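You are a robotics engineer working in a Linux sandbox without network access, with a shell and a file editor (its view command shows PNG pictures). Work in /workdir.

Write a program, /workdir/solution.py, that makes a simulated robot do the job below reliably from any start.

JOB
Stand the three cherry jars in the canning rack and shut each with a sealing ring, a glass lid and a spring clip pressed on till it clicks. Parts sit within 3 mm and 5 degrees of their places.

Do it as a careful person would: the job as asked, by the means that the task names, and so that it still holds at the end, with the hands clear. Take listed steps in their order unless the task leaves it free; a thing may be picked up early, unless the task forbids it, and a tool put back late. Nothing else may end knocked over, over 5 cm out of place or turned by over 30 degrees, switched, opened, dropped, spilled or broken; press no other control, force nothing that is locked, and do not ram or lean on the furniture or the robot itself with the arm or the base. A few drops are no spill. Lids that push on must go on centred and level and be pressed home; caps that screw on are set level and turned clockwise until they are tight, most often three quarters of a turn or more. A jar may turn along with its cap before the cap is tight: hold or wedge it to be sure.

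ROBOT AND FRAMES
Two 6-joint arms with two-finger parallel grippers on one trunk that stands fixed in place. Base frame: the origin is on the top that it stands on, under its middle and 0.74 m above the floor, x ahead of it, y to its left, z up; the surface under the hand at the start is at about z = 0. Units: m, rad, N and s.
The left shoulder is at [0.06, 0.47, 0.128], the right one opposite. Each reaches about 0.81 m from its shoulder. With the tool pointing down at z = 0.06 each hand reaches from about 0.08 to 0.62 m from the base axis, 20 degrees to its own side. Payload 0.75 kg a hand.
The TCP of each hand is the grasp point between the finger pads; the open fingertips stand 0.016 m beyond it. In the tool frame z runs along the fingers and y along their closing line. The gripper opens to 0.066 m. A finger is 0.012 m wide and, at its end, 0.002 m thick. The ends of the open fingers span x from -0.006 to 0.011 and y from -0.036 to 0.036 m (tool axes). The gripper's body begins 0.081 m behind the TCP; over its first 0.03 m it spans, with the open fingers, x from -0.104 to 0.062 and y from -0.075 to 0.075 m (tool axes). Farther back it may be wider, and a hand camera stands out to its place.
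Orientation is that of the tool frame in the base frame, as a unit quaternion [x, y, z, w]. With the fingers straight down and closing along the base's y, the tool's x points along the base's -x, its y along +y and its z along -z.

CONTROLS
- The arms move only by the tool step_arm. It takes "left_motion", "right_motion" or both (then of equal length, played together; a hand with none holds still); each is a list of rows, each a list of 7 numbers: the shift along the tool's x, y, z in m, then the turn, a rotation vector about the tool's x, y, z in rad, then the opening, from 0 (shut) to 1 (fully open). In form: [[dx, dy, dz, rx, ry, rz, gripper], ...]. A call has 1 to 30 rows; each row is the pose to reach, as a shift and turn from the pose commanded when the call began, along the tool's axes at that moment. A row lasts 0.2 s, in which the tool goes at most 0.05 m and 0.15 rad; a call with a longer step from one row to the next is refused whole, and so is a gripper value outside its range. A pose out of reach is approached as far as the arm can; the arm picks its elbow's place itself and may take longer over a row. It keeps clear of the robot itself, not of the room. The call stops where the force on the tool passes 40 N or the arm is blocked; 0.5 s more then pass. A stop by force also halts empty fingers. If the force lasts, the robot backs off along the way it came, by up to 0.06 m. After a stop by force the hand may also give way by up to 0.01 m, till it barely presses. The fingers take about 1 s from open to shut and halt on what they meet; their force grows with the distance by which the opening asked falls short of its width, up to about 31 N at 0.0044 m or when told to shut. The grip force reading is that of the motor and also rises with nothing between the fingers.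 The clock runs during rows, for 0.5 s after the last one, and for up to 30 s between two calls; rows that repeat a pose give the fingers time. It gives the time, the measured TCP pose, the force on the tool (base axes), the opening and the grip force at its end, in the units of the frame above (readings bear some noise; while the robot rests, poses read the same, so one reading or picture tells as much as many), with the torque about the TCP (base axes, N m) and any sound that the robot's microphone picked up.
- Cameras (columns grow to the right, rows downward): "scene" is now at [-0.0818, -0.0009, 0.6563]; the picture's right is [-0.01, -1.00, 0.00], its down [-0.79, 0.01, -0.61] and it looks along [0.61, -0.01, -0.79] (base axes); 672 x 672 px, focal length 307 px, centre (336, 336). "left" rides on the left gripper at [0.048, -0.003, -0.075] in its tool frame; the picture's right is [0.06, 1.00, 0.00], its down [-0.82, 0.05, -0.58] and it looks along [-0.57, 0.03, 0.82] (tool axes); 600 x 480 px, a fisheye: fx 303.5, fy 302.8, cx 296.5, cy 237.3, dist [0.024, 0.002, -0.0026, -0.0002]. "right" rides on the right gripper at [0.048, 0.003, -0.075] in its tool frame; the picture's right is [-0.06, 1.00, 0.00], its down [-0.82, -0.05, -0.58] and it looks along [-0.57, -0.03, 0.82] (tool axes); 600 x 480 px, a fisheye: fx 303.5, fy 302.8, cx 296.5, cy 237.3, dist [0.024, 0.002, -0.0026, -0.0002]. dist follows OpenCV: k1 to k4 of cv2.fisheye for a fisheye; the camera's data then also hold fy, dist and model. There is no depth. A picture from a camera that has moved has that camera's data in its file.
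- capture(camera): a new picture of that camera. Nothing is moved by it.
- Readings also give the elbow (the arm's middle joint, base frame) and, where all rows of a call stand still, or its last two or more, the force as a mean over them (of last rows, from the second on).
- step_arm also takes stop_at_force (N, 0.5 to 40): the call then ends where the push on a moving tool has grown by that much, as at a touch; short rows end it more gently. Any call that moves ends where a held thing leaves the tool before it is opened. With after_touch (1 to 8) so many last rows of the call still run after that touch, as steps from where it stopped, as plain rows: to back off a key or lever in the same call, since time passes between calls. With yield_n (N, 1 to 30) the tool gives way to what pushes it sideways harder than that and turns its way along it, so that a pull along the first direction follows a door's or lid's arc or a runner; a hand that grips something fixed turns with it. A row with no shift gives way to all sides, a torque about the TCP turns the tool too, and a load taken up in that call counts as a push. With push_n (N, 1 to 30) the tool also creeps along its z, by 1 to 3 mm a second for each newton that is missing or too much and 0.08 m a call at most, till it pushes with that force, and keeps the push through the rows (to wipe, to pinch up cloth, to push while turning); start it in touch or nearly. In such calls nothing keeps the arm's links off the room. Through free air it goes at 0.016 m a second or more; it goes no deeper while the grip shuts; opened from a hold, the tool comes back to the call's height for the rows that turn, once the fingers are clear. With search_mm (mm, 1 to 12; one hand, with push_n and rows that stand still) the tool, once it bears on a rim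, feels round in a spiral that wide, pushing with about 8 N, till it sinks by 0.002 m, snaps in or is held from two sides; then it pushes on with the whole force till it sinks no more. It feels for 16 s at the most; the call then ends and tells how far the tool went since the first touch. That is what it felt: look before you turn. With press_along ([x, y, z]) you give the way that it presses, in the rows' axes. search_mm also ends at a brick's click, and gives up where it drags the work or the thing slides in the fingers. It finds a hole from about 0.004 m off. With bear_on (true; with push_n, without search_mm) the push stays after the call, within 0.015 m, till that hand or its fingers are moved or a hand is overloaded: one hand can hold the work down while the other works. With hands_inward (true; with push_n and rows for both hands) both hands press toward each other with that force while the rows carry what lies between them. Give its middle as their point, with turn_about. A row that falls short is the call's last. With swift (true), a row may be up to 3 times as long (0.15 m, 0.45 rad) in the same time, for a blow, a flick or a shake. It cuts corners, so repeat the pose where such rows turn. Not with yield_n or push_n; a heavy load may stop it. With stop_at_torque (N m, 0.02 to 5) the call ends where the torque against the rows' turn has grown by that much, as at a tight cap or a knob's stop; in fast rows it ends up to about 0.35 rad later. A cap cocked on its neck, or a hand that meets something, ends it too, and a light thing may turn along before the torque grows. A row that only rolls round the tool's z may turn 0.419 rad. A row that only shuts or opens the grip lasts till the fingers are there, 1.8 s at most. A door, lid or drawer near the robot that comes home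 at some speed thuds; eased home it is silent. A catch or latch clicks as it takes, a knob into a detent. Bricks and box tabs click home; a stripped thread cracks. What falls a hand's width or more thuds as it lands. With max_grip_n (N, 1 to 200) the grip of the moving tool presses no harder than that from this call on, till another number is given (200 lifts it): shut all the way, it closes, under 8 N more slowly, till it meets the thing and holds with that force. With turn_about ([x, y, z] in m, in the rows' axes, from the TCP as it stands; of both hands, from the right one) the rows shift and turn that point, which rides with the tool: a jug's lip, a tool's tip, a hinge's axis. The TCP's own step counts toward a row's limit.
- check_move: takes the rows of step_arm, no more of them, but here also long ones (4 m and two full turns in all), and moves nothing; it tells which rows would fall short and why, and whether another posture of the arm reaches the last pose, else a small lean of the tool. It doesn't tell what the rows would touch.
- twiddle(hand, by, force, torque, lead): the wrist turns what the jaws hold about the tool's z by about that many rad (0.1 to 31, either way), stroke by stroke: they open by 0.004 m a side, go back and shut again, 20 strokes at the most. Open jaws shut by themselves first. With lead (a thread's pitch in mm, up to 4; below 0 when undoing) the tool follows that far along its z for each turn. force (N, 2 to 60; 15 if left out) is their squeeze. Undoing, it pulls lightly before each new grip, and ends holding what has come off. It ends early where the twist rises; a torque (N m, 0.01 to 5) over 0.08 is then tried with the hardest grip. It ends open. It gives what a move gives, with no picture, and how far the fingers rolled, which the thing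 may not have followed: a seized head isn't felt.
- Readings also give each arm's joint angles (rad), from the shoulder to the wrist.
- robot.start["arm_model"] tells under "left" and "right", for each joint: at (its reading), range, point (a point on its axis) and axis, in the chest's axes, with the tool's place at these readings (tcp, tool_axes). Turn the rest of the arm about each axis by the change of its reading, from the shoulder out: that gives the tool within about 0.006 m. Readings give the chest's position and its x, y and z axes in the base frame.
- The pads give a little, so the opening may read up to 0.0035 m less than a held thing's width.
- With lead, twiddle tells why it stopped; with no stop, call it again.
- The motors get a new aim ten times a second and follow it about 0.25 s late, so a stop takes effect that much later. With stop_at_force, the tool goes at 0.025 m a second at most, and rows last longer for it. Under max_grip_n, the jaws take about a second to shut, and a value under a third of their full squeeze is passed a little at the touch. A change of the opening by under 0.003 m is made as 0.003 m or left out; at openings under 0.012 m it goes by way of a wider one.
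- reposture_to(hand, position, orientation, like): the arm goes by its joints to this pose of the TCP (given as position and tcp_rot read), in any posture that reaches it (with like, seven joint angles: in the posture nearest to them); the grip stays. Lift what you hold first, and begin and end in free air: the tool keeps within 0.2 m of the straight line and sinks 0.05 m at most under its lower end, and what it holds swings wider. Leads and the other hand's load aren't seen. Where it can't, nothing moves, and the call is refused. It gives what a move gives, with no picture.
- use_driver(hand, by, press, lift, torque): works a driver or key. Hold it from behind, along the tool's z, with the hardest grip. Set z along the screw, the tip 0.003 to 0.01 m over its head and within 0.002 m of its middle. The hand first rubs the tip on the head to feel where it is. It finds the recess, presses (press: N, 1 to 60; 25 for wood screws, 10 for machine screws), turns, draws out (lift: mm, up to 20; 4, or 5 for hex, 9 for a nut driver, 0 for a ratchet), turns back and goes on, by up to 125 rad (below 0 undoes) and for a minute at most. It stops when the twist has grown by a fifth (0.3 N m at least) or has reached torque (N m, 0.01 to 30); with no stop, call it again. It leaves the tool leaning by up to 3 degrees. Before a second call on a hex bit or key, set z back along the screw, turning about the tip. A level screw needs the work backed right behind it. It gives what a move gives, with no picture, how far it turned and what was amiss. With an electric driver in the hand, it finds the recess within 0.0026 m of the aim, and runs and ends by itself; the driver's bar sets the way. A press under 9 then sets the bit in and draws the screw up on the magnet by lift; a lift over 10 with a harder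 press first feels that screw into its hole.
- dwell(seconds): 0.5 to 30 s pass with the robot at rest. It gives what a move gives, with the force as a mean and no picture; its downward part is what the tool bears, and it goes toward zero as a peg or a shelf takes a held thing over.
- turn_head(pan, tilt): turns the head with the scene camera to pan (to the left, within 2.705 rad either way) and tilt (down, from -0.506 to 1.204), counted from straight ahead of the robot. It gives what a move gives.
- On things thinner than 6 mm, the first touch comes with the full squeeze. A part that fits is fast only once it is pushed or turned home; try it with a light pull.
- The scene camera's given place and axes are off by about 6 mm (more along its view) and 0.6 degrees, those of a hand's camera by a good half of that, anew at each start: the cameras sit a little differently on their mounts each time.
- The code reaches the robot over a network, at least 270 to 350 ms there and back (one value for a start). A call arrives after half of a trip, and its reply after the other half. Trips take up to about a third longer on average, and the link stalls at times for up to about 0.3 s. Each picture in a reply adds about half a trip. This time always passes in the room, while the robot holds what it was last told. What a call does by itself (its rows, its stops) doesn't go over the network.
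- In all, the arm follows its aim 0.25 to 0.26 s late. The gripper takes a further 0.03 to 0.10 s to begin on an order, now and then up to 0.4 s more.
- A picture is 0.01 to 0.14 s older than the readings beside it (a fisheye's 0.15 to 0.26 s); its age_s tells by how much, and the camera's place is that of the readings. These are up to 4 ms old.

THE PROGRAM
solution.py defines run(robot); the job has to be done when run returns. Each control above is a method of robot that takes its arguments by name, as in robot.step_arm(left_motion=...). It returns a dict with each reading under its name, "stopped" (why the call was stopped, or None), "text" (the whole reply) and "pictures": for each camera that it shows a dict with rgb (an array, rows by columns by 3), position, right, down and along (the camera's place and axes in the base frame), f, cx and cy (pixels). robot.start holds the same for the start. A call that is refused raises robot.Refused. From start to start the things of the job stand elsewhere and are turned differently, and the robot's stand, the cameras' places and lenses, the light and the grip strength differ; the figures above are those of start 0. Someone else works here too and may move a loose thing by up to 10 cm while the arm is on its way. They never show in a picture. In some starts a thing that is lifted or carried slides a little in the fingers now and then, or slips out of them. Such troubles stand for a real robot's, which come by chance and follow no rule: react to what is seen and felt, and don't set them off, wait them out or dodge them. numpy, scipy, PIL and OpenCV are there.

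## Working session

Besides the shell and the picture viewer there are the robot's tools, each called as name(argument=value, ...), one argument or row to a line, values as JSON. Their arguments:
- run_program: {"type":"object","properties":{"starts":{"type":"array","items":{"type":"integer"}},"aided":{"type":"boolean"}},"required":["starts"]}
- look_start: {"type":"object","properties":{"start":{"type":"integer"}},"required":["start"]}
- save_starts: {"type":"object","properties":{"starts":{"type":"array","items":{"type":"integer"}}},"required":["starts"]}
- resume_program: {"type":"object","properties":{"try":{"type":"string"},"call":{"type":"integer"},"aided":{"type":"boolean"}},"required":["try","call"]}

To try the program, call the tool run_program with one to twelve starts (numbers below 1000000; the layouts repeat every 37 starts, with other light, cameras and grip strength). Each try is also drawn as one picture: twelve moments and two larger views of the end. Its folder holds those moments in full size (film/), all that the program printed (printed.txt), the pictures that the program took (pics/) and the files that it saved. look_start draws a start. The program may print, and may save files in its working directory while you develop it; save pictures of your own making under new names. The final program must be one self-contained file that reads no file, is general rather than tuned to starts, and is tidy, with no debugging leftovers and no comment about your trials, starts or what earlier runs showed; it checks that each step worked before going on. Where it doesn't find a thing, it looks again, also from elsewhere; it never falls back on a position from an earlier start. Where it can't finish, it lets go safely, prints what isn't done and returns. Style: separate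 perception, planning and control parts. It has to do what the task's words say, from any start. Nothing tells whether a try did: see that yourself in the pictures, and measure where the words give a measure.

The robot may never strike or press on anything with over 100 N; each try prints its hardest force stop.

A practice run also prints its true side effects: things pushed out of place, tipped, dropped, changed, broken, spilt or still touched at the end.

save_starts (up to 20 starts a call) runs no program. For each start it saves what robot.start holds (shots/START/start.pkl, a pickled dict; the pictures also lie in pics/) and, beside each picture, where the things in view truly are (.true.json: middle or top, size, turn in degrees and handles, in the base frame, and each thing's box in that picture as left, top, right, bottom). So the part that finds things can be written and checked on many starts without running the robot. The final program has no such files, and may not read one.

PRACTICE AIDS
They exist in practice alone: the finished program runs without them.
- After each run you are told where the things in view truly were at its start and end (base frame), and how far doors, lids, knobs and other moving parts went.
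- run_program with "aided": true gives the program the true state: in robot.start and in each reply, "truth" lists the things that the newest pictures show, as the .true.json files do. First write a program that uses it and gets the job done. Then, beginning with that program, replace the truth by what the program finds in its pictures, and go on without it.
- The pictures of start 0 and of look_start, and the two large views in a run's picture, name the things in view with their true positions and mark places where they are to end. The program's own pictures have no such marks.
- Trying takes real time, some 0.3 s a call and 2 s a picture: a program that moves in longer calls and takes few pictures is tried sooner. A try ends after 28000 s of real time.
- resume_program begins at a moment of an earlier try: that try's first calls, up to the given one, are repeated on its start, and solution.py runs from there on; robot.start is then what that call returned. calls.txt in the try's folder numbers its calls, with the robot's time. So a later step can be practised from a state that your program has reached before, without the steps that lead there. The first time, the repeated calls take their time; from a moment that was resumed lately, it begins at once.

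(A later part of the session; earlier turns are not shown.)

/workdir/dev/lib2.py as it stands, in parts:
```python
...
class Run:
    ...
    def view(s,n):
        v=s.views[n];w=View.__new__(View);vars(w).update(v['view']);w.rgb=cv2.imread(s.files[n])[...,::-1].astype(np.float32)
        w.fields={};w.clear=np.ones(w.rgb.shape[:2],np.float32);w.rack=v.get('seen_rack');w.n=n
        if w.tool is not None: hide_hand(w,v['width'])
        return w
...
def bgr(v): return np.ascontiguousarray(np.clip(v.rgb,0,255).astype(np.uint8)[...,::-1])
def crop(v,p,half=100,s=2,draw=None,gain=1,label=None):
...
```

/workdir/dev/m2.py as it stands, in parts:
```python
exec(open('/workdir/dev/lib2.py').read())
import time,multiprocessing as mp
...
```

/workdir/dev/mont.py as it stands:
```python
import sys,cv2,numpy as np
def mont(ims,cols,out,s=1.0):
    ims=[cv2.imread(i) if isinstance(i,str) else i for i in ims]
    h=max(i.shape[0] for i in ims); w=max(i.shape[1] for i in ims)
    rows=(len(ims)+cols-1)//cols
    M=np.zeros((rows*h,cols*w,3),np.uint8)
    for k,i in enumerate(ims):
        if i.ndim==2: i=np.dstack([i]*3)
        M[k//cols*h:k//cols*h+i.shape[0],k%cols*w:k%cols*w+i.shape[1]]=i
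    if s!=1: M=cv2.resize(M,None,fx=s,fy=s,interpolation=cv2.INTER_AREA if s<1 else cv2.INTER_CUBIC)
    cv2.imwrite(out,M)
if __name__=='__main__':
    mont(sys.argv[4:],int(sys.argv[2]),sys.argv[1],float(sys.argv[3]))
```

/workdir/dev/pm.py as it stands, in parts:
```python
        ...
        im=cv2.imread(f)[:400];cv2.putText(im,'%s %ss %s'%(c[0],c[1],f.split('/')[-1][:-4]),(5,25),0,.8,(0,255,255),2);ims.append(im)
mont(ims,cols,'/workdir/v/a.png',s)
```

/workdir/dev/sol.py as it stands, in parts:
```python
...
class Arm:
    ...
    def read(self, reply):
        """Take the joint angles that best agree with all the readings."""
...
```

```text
clip among the jars: the fingers did not close on it as they should
clip among the jars: the fingers did not close on it as they should
clip among the jars: the fingers did not close on it as they should
clip among the jars: it is not where it was seen
jar for cup 2: it does not go down on to its seat
ring for cup 3: the fingers don't get down round it
ring for cup 3: the fingers did not close on it as they should
ring for cup 3: the fingers did not close on it as they should
ring for cup 3: the fingers did not close on it as they should
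ring for cup 3: the fingers did not close on it as they should
ring for cup 3: the fingers did not close on it as they should
ring for cup 3: the fingers did not close on it as they should
ring for cup 3: the fingers did not close on it as they should
ring for cup 3: the fingers don't get down round it
lid for cup 2: it is not where it was seen
lid for cup 2: no lid is to be found
lid for cup 2: no lid is to be found
lid for cup 2: no lid is to be found
lid for cup 2: no lid is to be found
lid for cup 2: no lid is to be found
lid for cup 2: no lid is to be found
lid for cup 2: no lid is to be found
lid for cup 2: no lid is to be found
lid for cup 2: no lid is to be found
lid for cup 2: no lid is to be found
lid for cup 2: no lid is to be found
lid for cup 2: no lid is to be found
lid for cup 2: no lid is to be found
clip for cup 3: a pose is out of the left arm's reach
CAPPED

start 106: the program ran to its end; ended at 3886 s after 1707 calls; force stops 1, the hardest at 49 N; side effects: none; picture: runs/044_start106/film.png
truly, at the start (base frame, m): canning rack middle [0.329, -0.014, 0.023], turned -83.0 degrees; open cherry jar middle [0.24, 0.182, 0.042], turned -1.0 degrees; sealing ring middle [0.251, -0.238, 0.022], turned -84.0 degrees; glass lid middle [0.477, -0.229, 0.01], turned -121.0 degrees; open cherry jar middle [0.273, 0.444, 0.042], turned -26.0 degrees; sealing ring middle [0.261, -0.327, 0.022], turned -84.0 degrees; glass lid middle [0.365, -0.431, 0.018], turned -63.0 degrees; open cherry jar middle [0.168, 0.337, 0.042], turned 147.0 degrees; sealing ring middle [0.27, -0.417, 0.022], turned -84.0 degrees; glass lid middle [0.579, -0.336, 0.01], turned 107.0 degrees; spring clip middle [0.48, -0.033, 0.007], turned -106.0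 degrees; spring clip middle [0.473, 0.225, 0.007], turned -24.0 degrees; spring clip middle [0.308, 0.215, 0.011], turned 82.0 degrees; ring board middle [0.306, -0.323, 0.011], turned -84.0 degrees; clip board middle [0.373, 0.323, 0.019], turned -93.0 degrees; leaflet middle [0.661, 0.003, 0.133], turned -91.0 degrees
truly, at the end (base frame, m): canning rack middle [0.319, -0.032, 0.023], turned -72.0 degrees; open cherry jar middle [0.307, -0.093, 0.052], turned -104.0 degrees; sealing ring middle [0.31, -0.091, 0.094], turned -56.0 degrees; glass lid middle [0.306, -0.094, 0.096], turned -21.0 degrees; open cherry jar middle [0.378, -0.014, 0.052], turned -57.0 degrees; sealing ring middle [0.28, 0.015, 0.031], turned 0.0 degrees; glass lid middle [0.378, -0.014, 0.096], turned -1.0 degrees; open cherry jar middle [0.226, 0.14, 0.042], turned 0.0 degrees; sealing ring middle [0.373, -0.015, 0.094], turned 107.0 degrees; glass lid middle [0.108, 0.147, 0.01], turned 101.0 degrees; spring clip middle [0.48, -0.033, 0.007], turned -106.0 degrees; spring clip middle [0.378, -0.014, 0.099], turned 93.0 degrees; spring clip middle [0.307, -0.093, 0.099], turned 124.0 degrees; ring board middle [0.306, -0.323, 0.011], turned -84.0 degrees; clip board middle [0.374, 0.323, 0.019], turned -93.0 degrees; canning pot middle [0.628, 0.46, 0.085], turned -90.0 degrees
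ring for cup 1: injected drop at [60. 23.]
ring for cup 1: it has fallen
lid for cup 2: it has moved
clip for cup 2: injected drop at [-50.  39.]
clip for cup 2: it has fallen
clip among the jars: the left arm was stopped: stopped in row 1 (left hand): the force on the tool passed its limit at 49 N (the readings are from after the stop); the commanded pose is now the measured one
clip among the jars: the left arm fell short of its goal
clip among the jars: the left arm fell short of its goal
clip among the jars: it is not where it was seen
clip among the jars: it is not where it was seen
clip among the jars: no ring is to be found
jar for cup 1: it has moved
jar for cup 1: it does not go down on to its seat
jar for cup 1: it does not go down on to its seat
jar for cup 1: it does not go down on to its seat
jar for cup 1: it does not go down on to its seat
jar for cup 1: it does not go down on to its seat
jar for cup 1: it does not go down on to its seat
jar for cup 1: it does not go down on to its seat
jar for cup 1: it does not go down on to its seat
jar for cup 1: it does not go down on to its seat
jar for cup 1: it does not go down on to its seat
jar for cup 1: it does not go down on to its seat
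clip for cup 2: the fingers don't get down round it
Not done: jar for cup 1; ring for cup 1; lid for cup 1; clip for cup 1

start 107: the program ran to its end; ended at 2503 s after 1067 calls; force stops 0; side effects: none; picture: runs/044_start107/film.png
truly, at the start (base frame, m): canning rack middle [0.243, 0.049, 0.023], turned 11.0 degrees; open cherry jar middle [0.186, 0.271, 0.042], turned -66.0 degrees; sealing ring middle [0.199, -0.147, 0.022], turned -90.0 degrees; glass lid middle [0.336, -0.211, 0.018], turned -89.0 degrees; open cherry jar middle [0.077, 0.269, 0.042], turned 75.0 degrees; sealing ring middle [0.199, -0.237, 0.022], turned -90.0 degrees; glass lid middle [0.431, -0.003, 0.01], turned 25.0 degrees; open cherry jar middle [0.196, 0.52, 0.042], turned -116.0 degrees; sealing ring middle [0.2, -0.327, 0.022], turned -90.0 degrees; glass lid middle [0.316, -0.434, 0.01], turned 2.0 degrees; spring clip middle [0.386, 0.531, 0.007], turned 122.0 degrees; spring clip middle [0.315, 0.523, 0.011], turned 17.0 degrees; spring clip middle [0.282, 0.439, 0.015], turned -82.0 degrees; leaflet middle [0.597, 0.067, 0.133], turned -86.0 degrees; clip board middle [0.33, 0.367, 0.019], turned -84.0 degrees; ring board middle [0.244, -0.237, 0.011], turned -90.0 degrees
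truly, at the end (base frame, m): canning rack middle [0.243, 0.049, 0.023], turned 11.0 degrees; open cherry jar middle [0.301, 0.029, 0.052], turned -55.0 degrees; sealing ring middle [0.302, 0.024, 0.094], turned -169.0 degrees; glass lid middle [0.231, 0.111, 0.096], turned 54.0 degrees; open cherry jar middle [0.231, 0.111, 0.052], turned 106.0 degrees; sealing ring middle [0.196, 0.015, 0.094], turned 0.0 degrees; glass lid middle [0.196, 0.01, 0.096], turned 78.0 degrees; open cherry jar middle [0.196, 0.009, 0.052], turned 55.0 degrees; sealing ring middle [0.228, 0.107, 0.094], turned 132.0 degrees; glass lid middle [0.301, 0.029, 0.096], turned -62.0 degrees; spring clip middle [0.196, 0.009, 0.099], turned 161.0 degrees; spring clip middle [0.301, 0.029, 0.099], turned -169.0 degrees; spring clip middle [0.22, 0.032, 0.017], turned 137.0 degrees; clip board middle [0.33, 0.367, 0.019], turned -84.0 degrees; canning pot middle [0.578, 0.51, 0.085], turned -90.0 degrees; ring board middle [0.244, -0.237, 0.011], turned -90.0 degrees
jar for cup 1: it has moved
jar for cup 1: it has moved
lid for cup 2: injected drop at [64. 27.]
lid for cup 2: it has fallen
clip for cup 1: injected drop at [ 8. -2.]
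clip for cup 1: it has fallen
clip among the jars: there is no way to move it
clip among the jars: there is no way to move it
clip among the jars: there is no way to move it
clip among the jars: there is no way to move it
clip among the jars: there is no way to move it
clip among the jars: there is no way to move it
clip among the jars: there is no way to move it
clip among the jars: there is no way to move it
clip among the jars: there is no way to move it
clip among the jars: there is no way to move it
clip among the jars: there is no way to move it
clip among the jars: there is no way to move it
clip among the jars: there is no way to move it
clip among the jars: there is no way to move it
clip among the jars: there is no way to move it
clip for cup 1: there is no way to move it
clip for cup 1: there is no way to move it
clip for cup 1: there is no way to move it
clip for cup 1: there is no way to move it
clip for cup 1: there is no way to move it
clip for cup 1: there is no way to move it
clip for cup 1: there is no way to move it
clip for cup 1: there is no way to move it
clip for cup 1: there is no way to move it
Not done: clip for cup 1

start 108: the program ran to its end; ended at 3235 s after 1338 calls; force stops 2, the hardest at 48 N; side effects: none; picture: runs/044_start108/film.png
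truly, at the start (base frame, m): canning rack middle [0.313, -0.003, 0.023], turned -95.0 degrees; open cherry jar middle [0.134, 0.199, 0.042], turned -96.0 degrees; sealing ring middle [0.272, -0.193, 0.022], turned -93.0 degrees; glass lid middle [0.49, -0.33, 0.01], turned -102.0 degrees; open cherry jar middle [0.048, 0.224, 0.042], turned -33.0 degrees; sealing ring middle [0.267, -0.283, 0.022], turned -93.0 degrees; glass lid middle [0.467, -0.184, 0.01], turned 155.0 degrees; open cherry jar middle [0.274, 0.307, 0.042], turned -57.0 degrees; sealing ring middle [0.262, -0.373, 0.022], turned -93.0 degrees; glass lid middle [0.269, -0.507, 0.01], turned 26.0 degrees; spring clip middle [0.215, 0.402, 0.007], turned 17.0 degrees; spring clip middle [0.46, 0.344, 0.011], turned 88.0 degrees; spring clip middle [0.37, 0.418, 0.015], turned -107.0 degrees; ring board middle [0.312, -0.285, 0.011], turned -93.0 degrees; leaflet middle [0.642, 0.03, 0.133], turned -87.0 degrees; clip board middle [0.413, 0.296, 0.019], turned -81.0 degrees
truly, at the end (base frame, m): canning rack middle [0.204, 0.032, 0.023], turned -9.0 degrees; open cherry jar middle [0.252, -0.008, 0.052], turned 6.0 degrees; sealing ring middle [0.216, 0.098, 0.094], turned 160.0 degrees; glass lid middle [0.251, -0.008, 0.096], turned 20.0 degrees; open cherry jar middle [0.146, 0.009, 0.052], turned -129.0 degrees; sealing ring middle [0.254, -0.003, 0.094], turned -25.0 degrees; glass lid middle [0.452, 0.083, 0.01], turned -50.0 degrees; open cherry jar middle [0.214, 0.094, 0.052], turned -3.0 degrees; sealing ring middle [0.091, 0.2, 0.002], turned -28.0 degrees; glass lid middle [0.214, 0.094, 0.096], turned -157.0 degrees; spring clip middle [0.252, -0.008, 0.099], turned 156.0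 degrees; spring clip middle [0.46, 0.344, 0.011], turned 88.0 degrees; spring clip middle [0.214, 0.094, 0.099], turned -25.0 degrees; ring board middle [0.312, -0.285, 0.011], turned -93.0 degrees; clip board middle [0.413, 0.296, 0.019], turned -81.0 degrees
ring for cup 2: injected drop at [-48.  27.]
ring for cup 2: it has fallen
ring among the jars: the fingers did not close on it as they should
ring among the jars: the fingers did not close on it as they should
ring among the jars: the fingers did not close on it as they should
ring among the jars: the right arm was stopped: stopped in row 14 (right hand): the held thing left the tool; the commanded pose is now the measured one
ring for cup 2: it has fallen
ring for cup 2: the left arm was stopped: stopped in row 23 (left hand): the force on the tool passed its limit at 48 N (the readings are from after the stop); the commanded pose is now the measured one
lid for cup 1: the ring under it is no longer in its place
ring among the jars: the left arm was stopped: stopped in row 4 (left hand): the force on the tool passed its limit at 48 N (the readings are from after the stop); the commanded pose is now the measured one
ring among the jars: it has slipped out of the fingers
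ring for cup 1: it has fallen
ring for cup 1: the left arm fell short of its goal
ring for cup 1: the left arm fell short of its goal
ring for cup 1: the left arm fell short of its goal
ring for cup 1: the left arm fell short of its goal
ring for cup 1: the left arm fell short of its goal
ring for cup 1: the left arm fell short of its goal
ring for cup 1: the left arm fell short of its goal
ring for cup 1: the left arm fell short of its goal
ring for cup 1: the left arm fell short of its goal
ring for cup 1: the left arm fell short of its goal
ring for cup 1: the left arm fell short of its goal
lid for cup 3: the rack is not to be found
lid for cup 3: the right arm can't get to where it is needed
lid for cup 3: the ring under it is no longer in its place
lid for cup 2: injected drop at [ 4. -6.]
lid for cup 2: it has fallen
lid for cup 2: the ring under it is no longer in its place
Not done: ring for cup 1; lid for cup 1; clip for cup 1

start 109: the program ran to its end; ended at 2503 s after 1050 calls; force stops 0; side effects: none; picture: runs/044_start109/film.png
truly, at the start (base frame, m): canning rack middle [0.324, 0.039, 0.023], turned -88.0 degrees; open cherry jar middle [0.265, 0.411, 0.042], turned -71.0 degrees; sealing ring middle [0.225, -0.173, 0.022], turned -82.0 degrees; glass lid middle [0.348, -0.235, 0.018], turned 28.0 degrees; open cherry jar middle [0.132, 0.309, 0.042], turned -61.0 degrees; sealing ring middle [0.238, -0.262, 0.022], turned -82.0 degrees; glass lid middle [0.489, -0.168, 0.01], turned -178.0 degrees; open cherry jar middle [0.221, 0.541, 0.042], turned 91.0 degrees; sealing ring middle [0.251, -0.351, 0.022], turned -82.0 degrees; glass lid middle [0.377, -0.344, 0.018], turned 51.0 degrees; spring clip middle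 [0.49, 0.162, 0.007], turned 110.0 degrees; spring clip middle [0.402, 0.227, 0.015], turned 8.0 degrees; spring clip middle [0.434, 0.492, 0.011], turned -171.0 degrees; ring board middle [0.283, -0.256, 0.011], turned -82.0 degrees; clip board middle [0.388, 0.345, 0.019], turned -90.0 degrees; leaflet middle [0.654, 0.031, 0.133], turned -91.0 degrees
truly, at the end (base frame, m): canning rack middle [0.323, 0.036, 0.023], turned -85.0 degrees; open cherry jar middle [0.297, -0.021, 0.052], turned -114.0 degrees; sealing ring middle [0.386, 0.045, 0.094], turned 167.0 degrees; glass lid middle [0.258, 0.016, 0.038], turned -134.0 degrees; open cherry jar middle [0.385, 0.04, 0.052], turned -40.0 degrees; sealing ring middle [0.301, -0.018, 0.094], turned -55.0 degrees; glass lid middle [0.287, 0.088, 0.096], turned 121.0 degrees; open cherry jar middle [0.287, 0.087, 0.052], turned -171.0 degrees; sealing ring middle [0.288, 0.083, 0.094], turned -172.0 degrees; glass lid middle [0.386, 0.04, 0.096], turned -170.0 degrees; spring clip middle [0.385, 0.04, 0.099], turned 169.0 degrees; spring clip middle [0.287, 0.087, 0.099], turned -176.0 degrees; spring clip middle [0.434, 0.492, 0.011], turned -171.0 degrees; clip board middle [0.388, 0.345, 0.019], turned -90.0 degrees; ring board middle [0.283, -0.256, 0.011], turned -82.0 degrees; canning pot middle [0.628, 0.51, 0.085], turned -90.0 degrees
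jar for cup 3: it has moved
jar for cup 3: there is no way to move it
ring for cup 1: injected drop at [-56.  36.]
ring for cup 1: it has fallen
ring among the jars: the right arm was stopped: stopped in row 26 (right hand): the held thing left the tool; the commanded pose is now the measured one
ring for cup 1: it has fallen
lid for cup 3: injected drop at [-64.  20.]
lid for cup 3: it has fallen
lid for cup 3: no lid is to be found
lid for cup 2: no lid is to be found
lid for cup 2: no lid is to be found
lid for cup 2: no lid is to be found
lid for cup 2: no lid is to be found
lid for cup 2: no lid is to be found
lid for cup 2: no lid is to be found
lid for cup 2: no lid is to be found
lid for cup 2: no lid is to be found
lid for cup 2: no lid is to be found
lid for cup 2: no lid is to be found
lid for cup 2: no lid is to be found
lid for cup 2: no lid is to be found
lid for cup 2: no lid is to be found
lid for cup 2: no lid is to be found
lid for cup 2: no lid is to be found
Not done: lid for cup 2; clip for cup 2

start 110: the program ran to its end; ended at 2503 s after 1091 calls; force stops 0; side effects: none; picture: runs/044_start110/film.png
truly, at the start (base frame, m): canning rack middle [0.316, 0.097, 0.023], turned -92.0 degrees; open cherry jar middle [0.131, 0.05, 0.042], turned -44.0 degrees; sealing ring middle [0.19, -0.091, 0.022], turned -89.0 degrees; glass lid middle [0.277, -0.398, 0.01], turned 66.0 degrees; open cherry jar middle [0.104, 0.234, 0.042], turned -7.0 degrees; sealing ring middle [0.191, -0.18, 0.022], turned -89.0 degrees; glass lid middle [0.415, -0.131, 0.01], turned 180.0 degrees; open cherry jar middle [0.225, 0.441, 0.042], turned 28.0 degrees; sealing ring middle [0.193, -0.27, 0.022], turned -89.0 degrees; glass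 lid middle [0.276, -0.162, 0.018], turned -4.0 degrees; spring clip middle [0.403, 0.488, 0.007], turned -57.0 degrees; spring clip middle [0.297, 0.536, 0.011], turned 20.0 degrees; spring clip middle [0.305, 0.35, 0.016], turned -78.0 degrees; ring board middle [0.237, -0.18, 0.011], turned -89.0 degrees; leaflet middle [0.586, 0.106, 0.133], turned -88.0 degrees; clip board middle [0.343, 0.385, 0.019], turned -86.0 degrees
truly, at the end (base frame, m): canning rack middle [0.316, 0.097, 0.023], turned -93.0 degrees; open cherry jar middle [0.377, 0.094, 0.052], turned 9.0 degrees; sealing ring middle [0.29, 0.148, 0.094], turned -152.0 degrees; glass lid middle [0.377, 0.094, 0.096], turned 167.0 degrees; open cherry jar middle [0.288, 0.151, 0.052], turned 8.0 degrees; sealing ring middle [0.107, 0.218, 0.025], turned 25.0 degrees; glass lid middle [0.105, 0.221, 0.028], turned 27.0 degrees; open cherry jar middle [0.121, 0.175, 0.028], turned -161.0 degrees; sealing ring middle [0.377, 0.089, 0.094], turned 178.0 degrees; glass lid middle [0.288, 0.152, 0.096], turned 153.0 degrees; spring clip middle [0.377, 0.094, 0.099], turned -2.0 degrees; spring clip middle [0.288, 0.151, 0.099], turned 28.0 degrees; spring clip middle [0.305, 0.35, 0.016], turned -78.0 degrees; clip board middle [0.343, 0.385, 0.019], turned -86.0 degrees; canning pot middle [0.578, 0.56, 0.085], turned -90.0 degrees
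ring for cup 2: injected drop at [-35.  19.]
ring for cup 2: it has fallen
ring for cup 2: the fingers did not close on it as they should
lid for cup 1: it has moved
lid for cup 3: injected drop at [-13.   6.]
lid for cup 3: it has fallen
lid for cup 2: it does not sit as it should
lid for cup 2: the fingers did not close on it as they should
lid for cup 2: the ring under it is no longer in its place
ring for cup 2: it does not sit as it should
ring for cup 2: the fingers did not close on it as they should
ring for cup 2: the fingers don't get down round it
lid for cup 2: the ring under it is no longer in its place
ring for cup 2: no ring is to be found
ring for cup 2: no ring is to be found
ring for cup 2: no ring is to be found
ring for cup 2: no ring is to be found
ring for cup 2: no ring is to be found
Not done: ring for cup 2; lid for cup 2; clip for cup 2
```

```bash
cd /workdir; cp dev/solution_039.py solution.py; grep -n -A42 "injected drop" runs/044_start104/trace.txt | grep -v "rack [lr]" | cut -c1-170 | head -20; echo ...; grep -A130 "DISLODGE" runs/044_start104/trace.txt | grep -v "rack [lr]" | cut -c1-170 | head -90
```

```text
110: 277  609s TROUBLE injected drop at [-55.  30.] ['bring', 'lodge']
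111- 279  612s TROUBLE it has fallen ['let_go', 'release']
112- 279  612s SEARCH ring [307.7  43.  115.6]
116- 288  626s inspect ring r 3 0.42 at [308.  44.  12.] tilt 1 err [9.  1.2 0.1] T(tilt 0 z [10. 13.])
117- 288  626s FOUND at [308.  44.  12.] tilt 1 err [9.  1.2 0.1] T(tilt 0 z [10. 13.])
118- 288  626s ===== DISLODGE ring [-55.  28.  13.] [2, 1, 2] at [308.  44.  12.] tilt 1 err [9.  1.2 0.1] T(tilt 0 z [10. 13.])
121- 295  656s inspect ring r 2 0.64 at [308.  44.  12.] tilt 1 err [ 8.9  2.8 -0.5] T(tilt 0 z [10. 13.])
122- 296  667s move left g40 stage [160.  60.] cost 2.80 lean 1/0
124- 301  680s    trim [-0.2  0.8 -0.8]
125- 302  681s    lower [3.  1.6 0.9]
126- 303  683s    shut w 4.3
127- 304  685s picked w 4.2 hold [-3.3  0.   0.9]
128- 304  685s    carry len 163 z [33 54 64 60 57 53 25]
129- 307  691s    held 0.50 shift [ 3.3  0.1 -1. ] rot [-0.1 -1.4 -0.5] at [165.  56.  27.] tilt 1 err [ 5.2 -6.6 -0.3] T(tilt 0 z [25. 28.])
130- 308  694s    trim [ 0.1  1.8 -1.9]
131- 309  696s    lower [0.4 0.8 0.2]
132- 311  700s ===== ring cup 1
133- 319  724s inspect ring r 2 0.65 at [164.  59.   2.] tilt 1 err [ 5.9 -5.4  0.5] T(tilt 0 z [0. 3.])
134- 319  724s move right g0 final cost 0.32 lean 1/0
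135- 326  736s    trim [ 0.6  0.2 -0.3]
...
 288  626s ===== DISLODGE ring [-55.  28.  13.] [2, 1, 2] at [308.  44.  12.] tilt 1 err [9.  1.2 0.1] T(tilt 0 z [10. 13.])
 295  656s inspect ring r 2 0.64 at [308.  44.  12.] tilt 1 err [ 8.9  2.8 -0.5] T(tilt 0 z [10. 13.])
 296  667s move left g40 stage [160.  60.] cost 2.80 lean 1/0
 301  680s    trim [-0.2  0.8 -0.8]
 302  681s    lower [3.  1.6 0.9]
 303  683s    shut w 4.3
 304  685s picked w 4.2 hold [-3.3  0.   0.9]
 304  685s    carry len 163 z [33 54 64 60 57 53 25]
 307  691s    held 0.50 shift [ 3.3  0.1 -1. ] rot [-0.1 -1.4 -0.5] at [165.  56.  27.] tilt 1 err [ 5.2 -6.6 -0.3] T(tilt 0 z [25. 28.])
 308  694s    trim [ 0.1  1.8 -1.9]
 309  696s    lower [0.4 0.8 0.2]
 311  700s ===== ring cup 1
 319  724s inspect ring r 2 0.65 at [164.  59.   2.] tilt 1 err [ 5.9 -5.4  0.5] T(tilt 0 z [0. 3.])
 319  724s move right g0 final cost 0.32 lean 1/0
 326  736s    trim [ 0.6  0.2 -0.3]
 328  740s    lower [0.6 0.5 1.6]
 329  742s    shut w 0.0
 331  745s TROUBLE the fingers did not close on it as they should ['bring', 'pick']
 332  748s ===== ring cup 1
 339  766s inspect ring l 2 0.68 at [165.  61.   2.] tilt 1 err [ 7.3 -3.5  0.1] T(tilt 0 z [0. 3.])
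 340  772s move right g0 final cost 0.38 lean 1/0
 345  783s    trim [ 0.3  0.2 -0.4]
 347  787s    lower [0.5 0.8 2.5]
 348  789s    shut w 0.0
 350  792s TROUBLE the fingers did not close on it as they should ['bring', 'pick']
 351  795s ===== ring cup 1
 357  807s inspect ring r 2 0.65 at [165.  62.   3.] tilt 1 err [ 7.1 -3.1  0.9] T(tilt 0 z [0. 3.])
 357  807s move right g3 final cost 0.67 lean 21/22
 363  821s    trim [ 0.6  0.1 -1.9]
 365  825s    lower [0.7 0.6 1.9]
 366  828s    shut w 0.0
 368  831s TROUBLE the fingers did not close on it as they should ['bring', 'pick']
 369  834s ===== ring cup 1
 375  852s inspect ring r 2 0.65 at [165.  64.   3.] tilt 1 err [ 7.  -1.2  0.9] T(tilt 0 z [0. 3.])
 376  860s move left g0 final cost 0.57 lean 1/0
 382  871s    trim [ 0.5  0.4 -1.2]
 383  873s    lower [0.6 0.3 0.9]
 384  876s    shut w 0.0
 386  880s TROUBLE the fingers did not close on it as they should ['bring', 'pick']
 387  883s ===== ring cup 1
 394  903s inspect ring r 2 0.66 at [164.  65.   3.] tilt 1 err [ 6.5 -0.   0.9] T(tilt 0 z [0. 3.])
 394  903s move right g3 final cost 0.56 lean 22/22
 399  914s    trim [-0.   0.1 -0.2]
 401  917s    lower [-0.2  1.   1.9]
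 402  919s    shut w 0.0
 404  923s TROUBLE the fingers did not close on it as they should ['bring', 'pick']
 405  926s ===== ring cup 1
 412  944s inspect ring l 2 0.68 at [165.  64.   2.] tilt 1 err [ 6.9 -0.6  0.1] T(tilt 0 z [0. 3.])
 412  944s move left g0 final cost 0.97 lean 1/0
 417  953s    trim [ 0.6  0.1 -1.1]
 418  955s    lower [ 0.9 -0.4  1. ]
 419  958s    shut w 0.3
 421  962s TROUBLE the fingers did not close on it as they should ['bring', 'pick']
 422  964s ===== ring cup 1
 429  984s inspect ring r 2 0.66 at [164.  65.   2.] tilt 1 err [6.5 0.1 0.5] T(tilt 0 z [0. 3.])
 429  984s move right g5 final cost 1.12 lean 31/31
 434  995s    trim [-0.1 -0.4 -1. ]
 436  999s    lower [0.5 1.4 2.9]
 437 1001s    shut w 0.0
 439 1005s TROUBLE the fingers did not close on it as they should ['bring', 'pick']
 440 1008s ===== ring cup 1
 447 1036s inspect ring l 2 0.67 at [165.  64.   2.] tilt 1 err [ 6.8 -0.5  0.2] T(tilt 0 z [0. 3.])
 447 1036s move left g0 final cost 1.52 lean 1/0
 453 1058s    trim [-0.4 -0.1 -2.2]
 455 1062s    lower [-0.7  0.1  1.2]
 456 1064s    shut w 0.0
 458 1068s TROUBLE the fingers did not close on it as they should ['bring', 'pick']
 459 1071s ===== ring cup 1
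 466 1100s inspect ring r 2 0.66 at [164.  65.   2.] tilt 1 err [6.1 0.5 0.3] T(tilt 0 z [0. 3.])
 466 1100s move right g7 final cost 1.55 lean 38/39
 471 1123s    trim [ 0.3  0.2 -0.5]
 473 1127s    lower [-0.6  2.2  2.6]
 474 1129s    shut w 0.0
 476 1132s TROUBLE the fingers did not close on it as they should ['bring', 'pick']
 477 1135s ===== ring cup 1
 484 1164s inspect ring l 2 0.65 at [164.  65.   2.] tilt 1 err [6.4 0.  0.3] T(tilt 0 z [0. 3.])
 484 1164s move left g0 final cost 1.59 lean 1/0
 490 1185s    trim [-0.4  0.2 -0.6]
 492 1189s    lower [-0.5  1.   1.6]
 493 1191s    shut w 0.0
 495 1195s TROUBLE the fingers did not close on it as they should ['bring', 'pick']
 496 1197s ===== ring cup 1
 502 1217s inspect ring l 2 0.69 at [164.  66.   2.] tilt 1 err [5.4 0.8 0.4] T(tilt 0 z [0. 3.])
 502 1217s move left g2 final cost 1.06 lean 12/12
 508 1229s    trim [-0.3  0.8 -0.9]
 510 1233s    lower [-0.2 -0.5  2.1]
 511 1235s    shut w 0.0
 513 1239s TROUBLE the fingers did not close on it as they should ['bring', 'pick']
 514 1242s ===== ring cup 1
 521 1274s inspect ring r 2 0.65 at [163.  66.   2.] tilt 1 err [4.9 1.6 0.3] T(tilt 0 z [0. 3.])
```

```bash
cd /workdir; cat > dev/t2.sh <<'E'
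#!/bin/sh
# t2.sh run from to : compact trace
awk -v a=$2 -v b=$3 '$1>=a && $1<=b' runs/$1/trace.txt | grep -v -E " (rack [lr] after_look \[|trim |cal |jar under|carry len|survey|===== [jrlc])" | sed -E 's/^ *([0-9]+) +[0-9]+s +/\1 /; s/\[ +/[/g; s/  +/ /g; s/\. / /g; s/\.\]/]/g; s/ \[.(bring|let_go|pick|advance|seat|travel|play|recover|do|shift|dislodge|set_down|carry|go|aim|prepare|lower).*//' | cut -c1-140
E
chmod +x dev/t2.sh; grep -n "TROUBLE" runs/044_start108/trace.txt | awk '{print $2}' | tr '\n' ' '; grep -E "TROUBLE" runs/044_start110/trace.txt | cut -c1-90; dev/t2.sh 044_start108 250 560
```

```text
280 282 311 327 346 365 367 397 459 509 527 529 554 556 558 560 562 564 566 568 570 572 574 603 637 705 922 924 2548s  274  607s TROUBLE injected drop at [-35.  19.] ['bring', 'lodge']
 276  611s TROUBLE it has fallen ['let_go', 'release']
 303  677s TROUBLE the fingers did not close on it as they should ['bring', 'pick']
 345  761s TROUBLE it has moved ['pick', 'confirm']
 403  899s TROUBLE injected drop at [-13.   6.] ['bring', 'lodge']
 405  903s TROUBLE it has fallen ['let_go', 'release']
 491 1095s TROUBLE it does not sit as it should ['seat', 'accept']
 508 1140s TROUBLE the fingers did not close on it as they should ['bring', 'pick']
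 530 1188s TROUBLE the ring under it is no longer in its place ['aim', 'check_top']
 532 1195s TROUBLE the left arm fell short of its goal ['go', 'travel']
 589 1325s TROUBLE it does not sit as it should ['seat', 'accept']
 607 1364s TROUBLE the fingers did not close on it as they should ['bring', 'pick']
 624 1405s TROUBLE the fingers don't get down round it ['bring', 'pick']
 680 1546s TROUBLE the ring under it is no longer in its place ['aim', 'check_top']
 750 1685s TROUBLE no ring is to be found ['recover', 'search']
 794 1781s TROUBLE no ring is to be found ['recover', 'search']
 838 1879s TROUBLE no ring is to be found ['recover', 'search']
 891 2031s TROUBLE no ring is to be found ['recover', 'search']
 935 2113s TROUBLE no ring is to be found ['recover', 'search']
250 picked w 9.0 hold [-0.5 0 -0.4]
254 held 0.75 shift [0.4 0.3 -1.9] rot [-0.7 -3 -0.3] at [378 -11 117] tilt 3 err [1.2 0 0.3] T(tilt 1 z [116 119])
257 lower [0 0.2 0.9]
264 SEATED ring 0.78 off [-0.8 -0.5 0.1] at [375 -10 94] tilt 0 err [0.3 -0.6 -0.3] T(tilt 0 z [92 95])
270 inspect ring r 2 0.80 at [277 -195 22] tilt 1 err [-0.1 -0.3 -0.2] T(tilt 0 z [20 23])
270 move right g1 final cost 0.12 lean 11/12
276 lower [0.1 -0.4 -1 ]
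277 shut w 9.0
278 picked w 9.0 hold [-0.1 0 -1 ]
280 TROUBLE injected drop at [-48 27]
282 TROUBLE it has fallen
282 SEARCH ring [264.9 -0.4 115.8]
291 inspect ring r 3 0.47 at [238 -14 12] tilt 0 err [0.3 0 -0.3] T(tilt 180 z [10 13])
291 FOUND at [238 -14 12] tilt 0 err [0.3 0 -0.3] T(tilt 180 z [10 13])
291 ===== DISLODGE ring [-77 25 12] [2, 1, 2] at [238 -14 12] tilt 0 err [0.3 0 -0.3] T(tilt 180 z [10 13])
299 inspect ring l 2 0.76 at [238 -15 12] tilt 0 err [0.2 -0 -0.5] T(tilt 180 z [10 13])
301 move right g100 stage [120 -80] cost 2.71 lean 0/0
305 rack r after_look none
308 lower [-0.3 -0.7 -0.2]
309 shut w 8.8
311 TROUBLE the fingers did not close on it as they should
312 ===== DISLODGE ring [-77 25 12] [2, 1, 2] at [238 -15 12] tilt 0 err [0.2 -0 -0.4] T(tilt 180 z [10 13])
318 inspect ring r 2 0.75 at [237 -16 11] tilt 1 err [-0.2 -0.3 -0.8] T(tilt 180 z [10 13])
318 move right g100 stage [120 -80] cost 3.23 lean 1/0
322 rack r after_look none
324 lower [0.2 -0.6 -0.3]
325 shut w 8.6
327 TROUBLE the fingers did not close on it as they should
328 ===== DISLODGE ring [-78 25 12] [2, 1, 2] at [237 -16 12] tilt 1 err [-0.2 -0.2 -0.5] T(tilt 180 z [10 13])
334 inspect ring r 2 0.75 at [237 -15 12] tilt 1 err [-0.2 0.1 -0.5] T(tilt 180 z [10 13])
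334 move right g100 stage [120 -80] cost 3.84 lean 1/0
338 rack r after_look none
343 lower [-0.7 -0.6 -0.3]
344 shut w 8.4
346 TROUBLE the fingers did not close on it as they should
347 ===== DISLODGE ring [-77 25 12] [2, 1, 2] at [237 -15 12] tilt 1 err [-0.2 0.1 -0.4] T(tilt 180 z [10 13])
353 inspect ring r 2 0.75 at [237 -14 11] tilt 1 err [-0.6 -0.2 -0.9] T(tilt 180 z [10 13])
353 move right g100 stage [120 -80] cost 4.38 lean 1/0
357 rack r after_look none
360 lower [-0.7 -0 -0.1]
361 shut w 6.9
362 picked w 4.2 hold [-0 0 -0.1]
363 !! step_arm None stopped in row 14 (right hand): the held thing left the tool; the commanded pose is now the measured one
365 TROUBLE the right arm was stopped: stopped in row 14 (right hand): the held thing left the tool; the commanded pose is now the measured 
367 TROUBLE it has fallen
367 SEARCH ring [181.4 -9.9 71.8]
371 rack r after_look none
381 rack l after_look none
384 rack l after_look none
387 rack l after_look none
387 inspect ring l 3 0.72 at [221 79 27] tilt 35
387 FOUND at [221 79 27] tilt 35
390 rack l after_look none
393 rack l after_look none
393 inspect ring l 2 0.74 at [222 79 26] tilt 35
393 move left g5 final cost 0.87 lean 41/31
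395 !! step_arm None stopped in row 23 (left hand): the force on the tool passed its limit at 48 N (the readings are from after the stop); t
397 TROUBLE the left arm was stopped: stopped in row 23 (left hand): the force on the tool passed its limit at 48 N (the readings are from a
401 rack l after_look none
404 rack l after_look none
404 inspect ring l 2 0.78 at [222 79 27] tilt 34 err [-18.5 14.2 -0.4] T(tilt 145 z [6 48])
404 move left g5 final cost 1.49 lean 41/31
408 rack l after_look none
420 lower [-4.1 -2.3 2.6]
421 shut w 9.0
422 picked w 9.0 hold [-2.2 0 1.3]
425 held 0.72 shift [0.8 0.2 0.3] rot [1.2 -9.1 -1.3] at [289 -57 112] tilt 9 err [-0.5 0.3 -0.9] T(tilt 170 z [104 121])
428 held 0.73 shift [-0.1 0.3 -0.3] rot [0.9 -0.8 -0.5] at [256 -50 116] tilt 1 err [-0.7 0.5 -0.8] T(tilt 179 z [115 119])
430 lower [-0.1 0.1 0.6]
437 SEATED ring 0.78 off [0.6 -0.2 -0 ] at [256 -50 94] tilt 1 err [-0.6 1.2 -0.1] T(tilt 180 z [92 95])
444 inspect lid r 2 0.54 at [473 -186 10] tilt 1 err [-0.3 0.5 -0 ] T(tilt 0 z [0 19])
444 move right g3 final cost 0.10 lean 21/22
450 lower [-0.4 -0.4 -0.5]
451 shut w 55.0
452 picked w 55.0 hold [-0.7 0 -0.3]
458 held 0.26 shift [-0.9 -0.2 0.8] rot [-0.5 -1.7 0.2] at [272 57 118] tilt 1 err [-0.2 0.7 -1.1] T(tilt 1 z [110 129])
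459 TROUBLE the ring under it is no longer in its place
462 held 0.31 shift [1 0.3 -1.8] rot [0 2.4 1.8] at [122 -121 35] tilt 3 err [0 0.7 0.3] T(tilt 2 z [24 45])
464 lower [-0.4 -0.6 0.5]
466 SEARCH ring [272.3 57.6 91.7]
475 inspect ring r None 0.00 at [277 59 93] tilt 0 err [-72.7 73.1 -0.9] T(tilt 0 z [92 95])
490 rack r after_look none
493 inspect ring r 3 0.79 at [210 2 12] tilt 1 err [-0.2 0.9 0.1] T(tilt 180 z [10 13])
493 FOUND at [210 2 12] tilt 1 err [-0.2 0.9 0.1] T(tilt 180 z [10 13])
493 ===== DISLODGE ring [-76 31 12] [1, 2, 2] at [210 2 12] tilt 1 err [-0.2 0.9 0.1] T(tilt 180 z [10 13])
497 rack l after_look none
500 inspect ring l 2 0.76 at [210 2 12] tilt 0 err [0 0.9 -0.5] T(tilt 180 z [10 13])
500 move left g84 stage [120 120] cost 2.78 lean 0/0
507 !! step_arm None stopped in row 4 (left hand): the force on the tool passed its limit at 48 N (the readings are from after the stop); th
509 TROUBLE the left arm was stopped: stopped in row 4 (left hand): the force on the tool passed its limit at 48 N (the readings are from af
510 ===== DISLODGE ring [-76 31 12] [1, 2, 2] at [210 2 11] tilt 1 err [-0 1 -0.6] T(tilt 180 z [10 13])
516 inspect ring l 2 0.74 at [210 2 11] tilt 0 err [0.1 0.7 -1 ] T(tilt 180 z [10 13])
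516 move left g96 stage [100 120] cost 2.82 lean 0/0
522 lower [0.1 0.5 -0.6]
523 shut w 7.1
524 picked w 7.3 hold [-0.5 0 -0.6]
527 TROUBLE it has slipped out of the fingers
529 TROUBLE it has fallen
530 SEARCH ring [117.4 120.6 24.8]
549 inspect ring l 3 0.74 at [126 113 12] tilt 0 err [-94.8 157.9 -0.3] T(tilt 180 z [10 13])
549 FOUND at [126 113 12] tilt 0 err [-94.8 157.9 -0.3] T(tilt 180 z [10 13])
554 TROUBLE the left arm fell short of its goal
556 TROUBLE the left arm fell short of its goal
558 TROUBLE the left arm fell short of its goal
560 TROUBLE the left arm fell short of its goal
```

```bash
cd /workdir; dev/t2.sh 044_start110 400 720; cd dev; cat > pv.py <<'E'
# pv.py run from to cols scale [x y z half] : pictures of a harness run
exec(open('/workdir/dev/lib2.py').read())
R=Run(sys.argv[1]);ims=[]
N=[n for n in R.views if int(sys.argv[2])<=n<=int(sys.argv[3])] if ',' not in sys.argv[2] else [min(R.views,key=lambda n:abs(n-int(k))) for k in sys.argv[2].split(',')]
for n in N:
    v=R.view(n);lab='%d %s %s'%(n,R.views[n]['side'][0],R.views[n]['tag'][-1])
    if len(sys.argv)>6: ims.append(crop(v,np.array(sys.argv[6:9],float)/1e3,int(sys.argv[9]),float(sys.argv[5]),label=lab))
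    else:
        im=cv2.resize(bgr(v)[:400],None,fx=float(sys.argv[5]),fy=float(sys.argv[5]),interpolation=cv2.INTER_AREA);cv2.putText(im,lab,(3,14),0,.5,(0,255,255));ims.append(im)
mont(ims,int(sys.argv[4]),'/workdir/v/a.png')
E
python3 pv.py 044_start110 480 560 4 .6
```

```text
400 shut w 54.6
401 picked w 54.6 hold [0.2 0 -0.3]
403 TROUBLE injected drop at [-13 6]
405 TROUBLE it has fallen
405 SEARCH lid [300.9 97.6 110.2]
414 inspect lid r 3 0.41 at [301 96 96] tilt 1 err [1.2 0.4 -0.4] T(tilt 0 z [86 105])
414 FOUND at [301 96 96] tilt 1 err [1.2 0.4 -0.4] T(tilt 0 z [86 105])
421 inspect lid l 2 0.51 at [300 96 96] tilt 1 err [0.9 0.6 -0.5] T(tilt 0 z [86 105])
421 move left g0 final cost 0.00 lean 1/0
427 lower [-0.8 -0.4 -0.6]
428 shut w 55.0
429 picked w 55.0 hold [0.7 0 -0.6]
435 held 0.38 shift [0.4 0.1 -1.2] rot [0.8 1.4 0.3] at [379 93 120] tilt 2 err [1.3 0.8 0.5] T(tilt 1 z [110 130])
438 lower [-0.5 -0.6 0.1]
446 SEATED lid 0.45 off [0.2 -0.2 -0.4] at [377 93 96] tilt 0 err [1.9 0.5 -0.5] T(tilt 0 z [86 105])
447 shut w 0.4
453 lower [0.7 -0.1 3.5]
454 press 8 tip [377.8 93.4 104.5] [-2.7, 2.9, 3.9]
455 PRESSED lid 0.4 False
462 inspect lid r 2 0.59 at [414 -132 10] tilt 1 err [0 -1 -0.3] T(tilt 0 z [0 19])
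462 move right g1 final cost 0.07 lean 11/12
469 lower [-0.4 0.2 -0.1]
470 shut w 55.0
471 picked w 55.0 hold [-0.1 0 -0.1]
477 held 0.36 shift [-0.1 0.1 -1.9] rot [-0.1 -0 -0.1] at [281 46 121] tilt 0 err [-0.2 -0.6 0.7] T(tilt 0 z [110 130])
480 lower [0.2 0.7 1 ]
491 NOT SEATED lid 0.42 off [0.7 3.2 2.4] at [281 48 98] tilt 4 err [2.8 -0 -5.2] T(tilt 10 z [87 120])
491 TROUBLE it does not sit as it should
498 inspect lid l 2 0.45 at [282 50 94] tilt 17 err [3.2 1.9 -9.3] T(tilt 10 z [87 120])
498 move left g0 final cost 0.04 lean 17/0
505 lower [0.1 0.2 -0.4]
506 shut w 26.5
508 TROUBLE the fingers did not close on it as they should
515 inspect lid l 2 0.51 at [282 44 88] tilt 8 err [7.3 1.3 -14.6] T(tilt 20 z [84 123])
515 move left g0 final cost 0.02 lean 8/0
521 lower [-0.6 -0.4 -0.7]
522 shut w 55.8
523 picked w 55.8 hold [-0.4 0 -0.6]
529 held 0.26 shift [-0.3 -0.1 -1.3] rot [0.2 0.7 0.4] at [282 46 118] tilt 1 err [0.2 -3.9 -15.5] T(tilt 24 z [112 153])
530 TROUBLE the ring under it is no longer in its place
532 TROUBLE the left arm fell short of its goal
536 held 0.11 shift [-3.5 0 -2.7] rot [-0.3 -0.2 -0.4] at [283 46 112] tilt 8 err [14 -7.8 -40.3] T(tilt 9 z [137 166])
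538 lower [1 1.6 -3.4]
540 SEARCH ring [282.2 44.4 91.9]
549 inspect ring l 3 0.63 at [267 49 100] tilt 15 err [0.4 0.9 -0.3] T(tilt 15 z [87 112])
549 FOUND at [267 49 100] tilt 15 err [0.4 0.9 -0.3] T(tilt 15 z [87 112])
555 inspect ring l 2 0.69 at [267 49 100] tilt 15 err [0.2 0.9 -0.3] T(tilt 15 z [87 112])
555 move left g0 final cost 0.12 lean 15/0
561 lower [-0 0.3 -0.7]
562 shut w 9.0
563 picked w 9.0 hold [-0.4 0 -0.7]
566 rack l after_look none
566 FIND RACK
569 held 0.66 shift [0.7 0 -2.4] rot [-0.7 -1.5 -1.5] at [281 42 118] tilt 1 err [0.6 1.1 0.1] T(tilt 1 z [116 120])
574 lower [0.3 -2.5 3.8]
586 rack l after_look none
589 NOT SEATED ring 0.61 off [-2.4 10.4 8.3] at [274 49 102] tilt 13 err [0.3 0.6 0.1] T(tilt 12 z [94 111])
589 TROUBLE it does not sit as it should
595 inspect ring l 2 0.58 at [273 49 102] tilt 12 err [-0.1 0.4 0.3] T(tilt 12 z [94 111])
595 move left g0 final cost 0.11 lean 12/0
604 lower [-0.9 -1.1 -0.6]
605 shut w 0.4
607 TROUBLE the fingers did not close on it as they should
614 inspect ring l 2 0.69 at [280 50 96] tilt 1 err [0.7 0.7 0.3] T(tilt 0 z [95 98])
616 move right g8 final cost 0.88 lean 39/39
623 lower [2.1 2.9 12.7]
624 TROUBLE the fingers don't get down round it
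630 inspect ring r 2 0.53 at [280 51 96] tilt 1 err [0.4 0.8 0.5] T(tilt 0 z [95 98])
630 move right g8 final cost 1.46 lean 40/39
639 lower [1.9 0.9 2.2]
640 shut w 9.0
641 picked w 9.0 hold [-2.2 0 0.9]
644 held 0.56 shift [0.9 0 0.3] rot [0.6 -10.5 1.7] at [286 42 113] tilt 11 err [-0.6 0.9 -2.3] T(tilt 12 z [106 123])
648 lower [-0 0.1 1.8]
655 SEATED ring 0.42 off [-0.2 -0.6 0.3] at [286 41 94] tilt 1 err [0.3 0.5 -0.4] T(tilt 0 z [92 95])
662 inspect lid l 2 0.54 at [286 46 82] tilt 12 err [2.8 1.6 -14.4] T(tilt 0 z [86 105])
662 move left g1 final cost 0.07 lean 5/12
669 lower [-0.6 -0.1 0.1]
670 shut w 55.8
671 picked w 55.8 hold [0.6 0 0.1]
678 held 0.31 shift [-6.1 -0.1 -3.3] rot [-0.9 -6.2 -0.2] at [285 43 120] tilt 5 err [1.7 -1.3 -10.9] T(tilt 6 z [118 144])
680 TROUBLE the ring under it is no longer in its place
683 held 0.29 shift [-1.3 -0.2 -1.8] rot [0.3 -1.1 0.5] at [99 199 36] tilt 1 err [4.6 -12.1 -15.6] T(tilt 71 z [15 89])
685 lower [-1.5 -0.6 0.7]
687 SEARCH ring [282.5 44.4 92.4]
696 inspect ring l None 0.00 at [286 47 94] tilt 0 err [-90.2 -41.2 -0.4] T(tilt 0 z [92 95])
```

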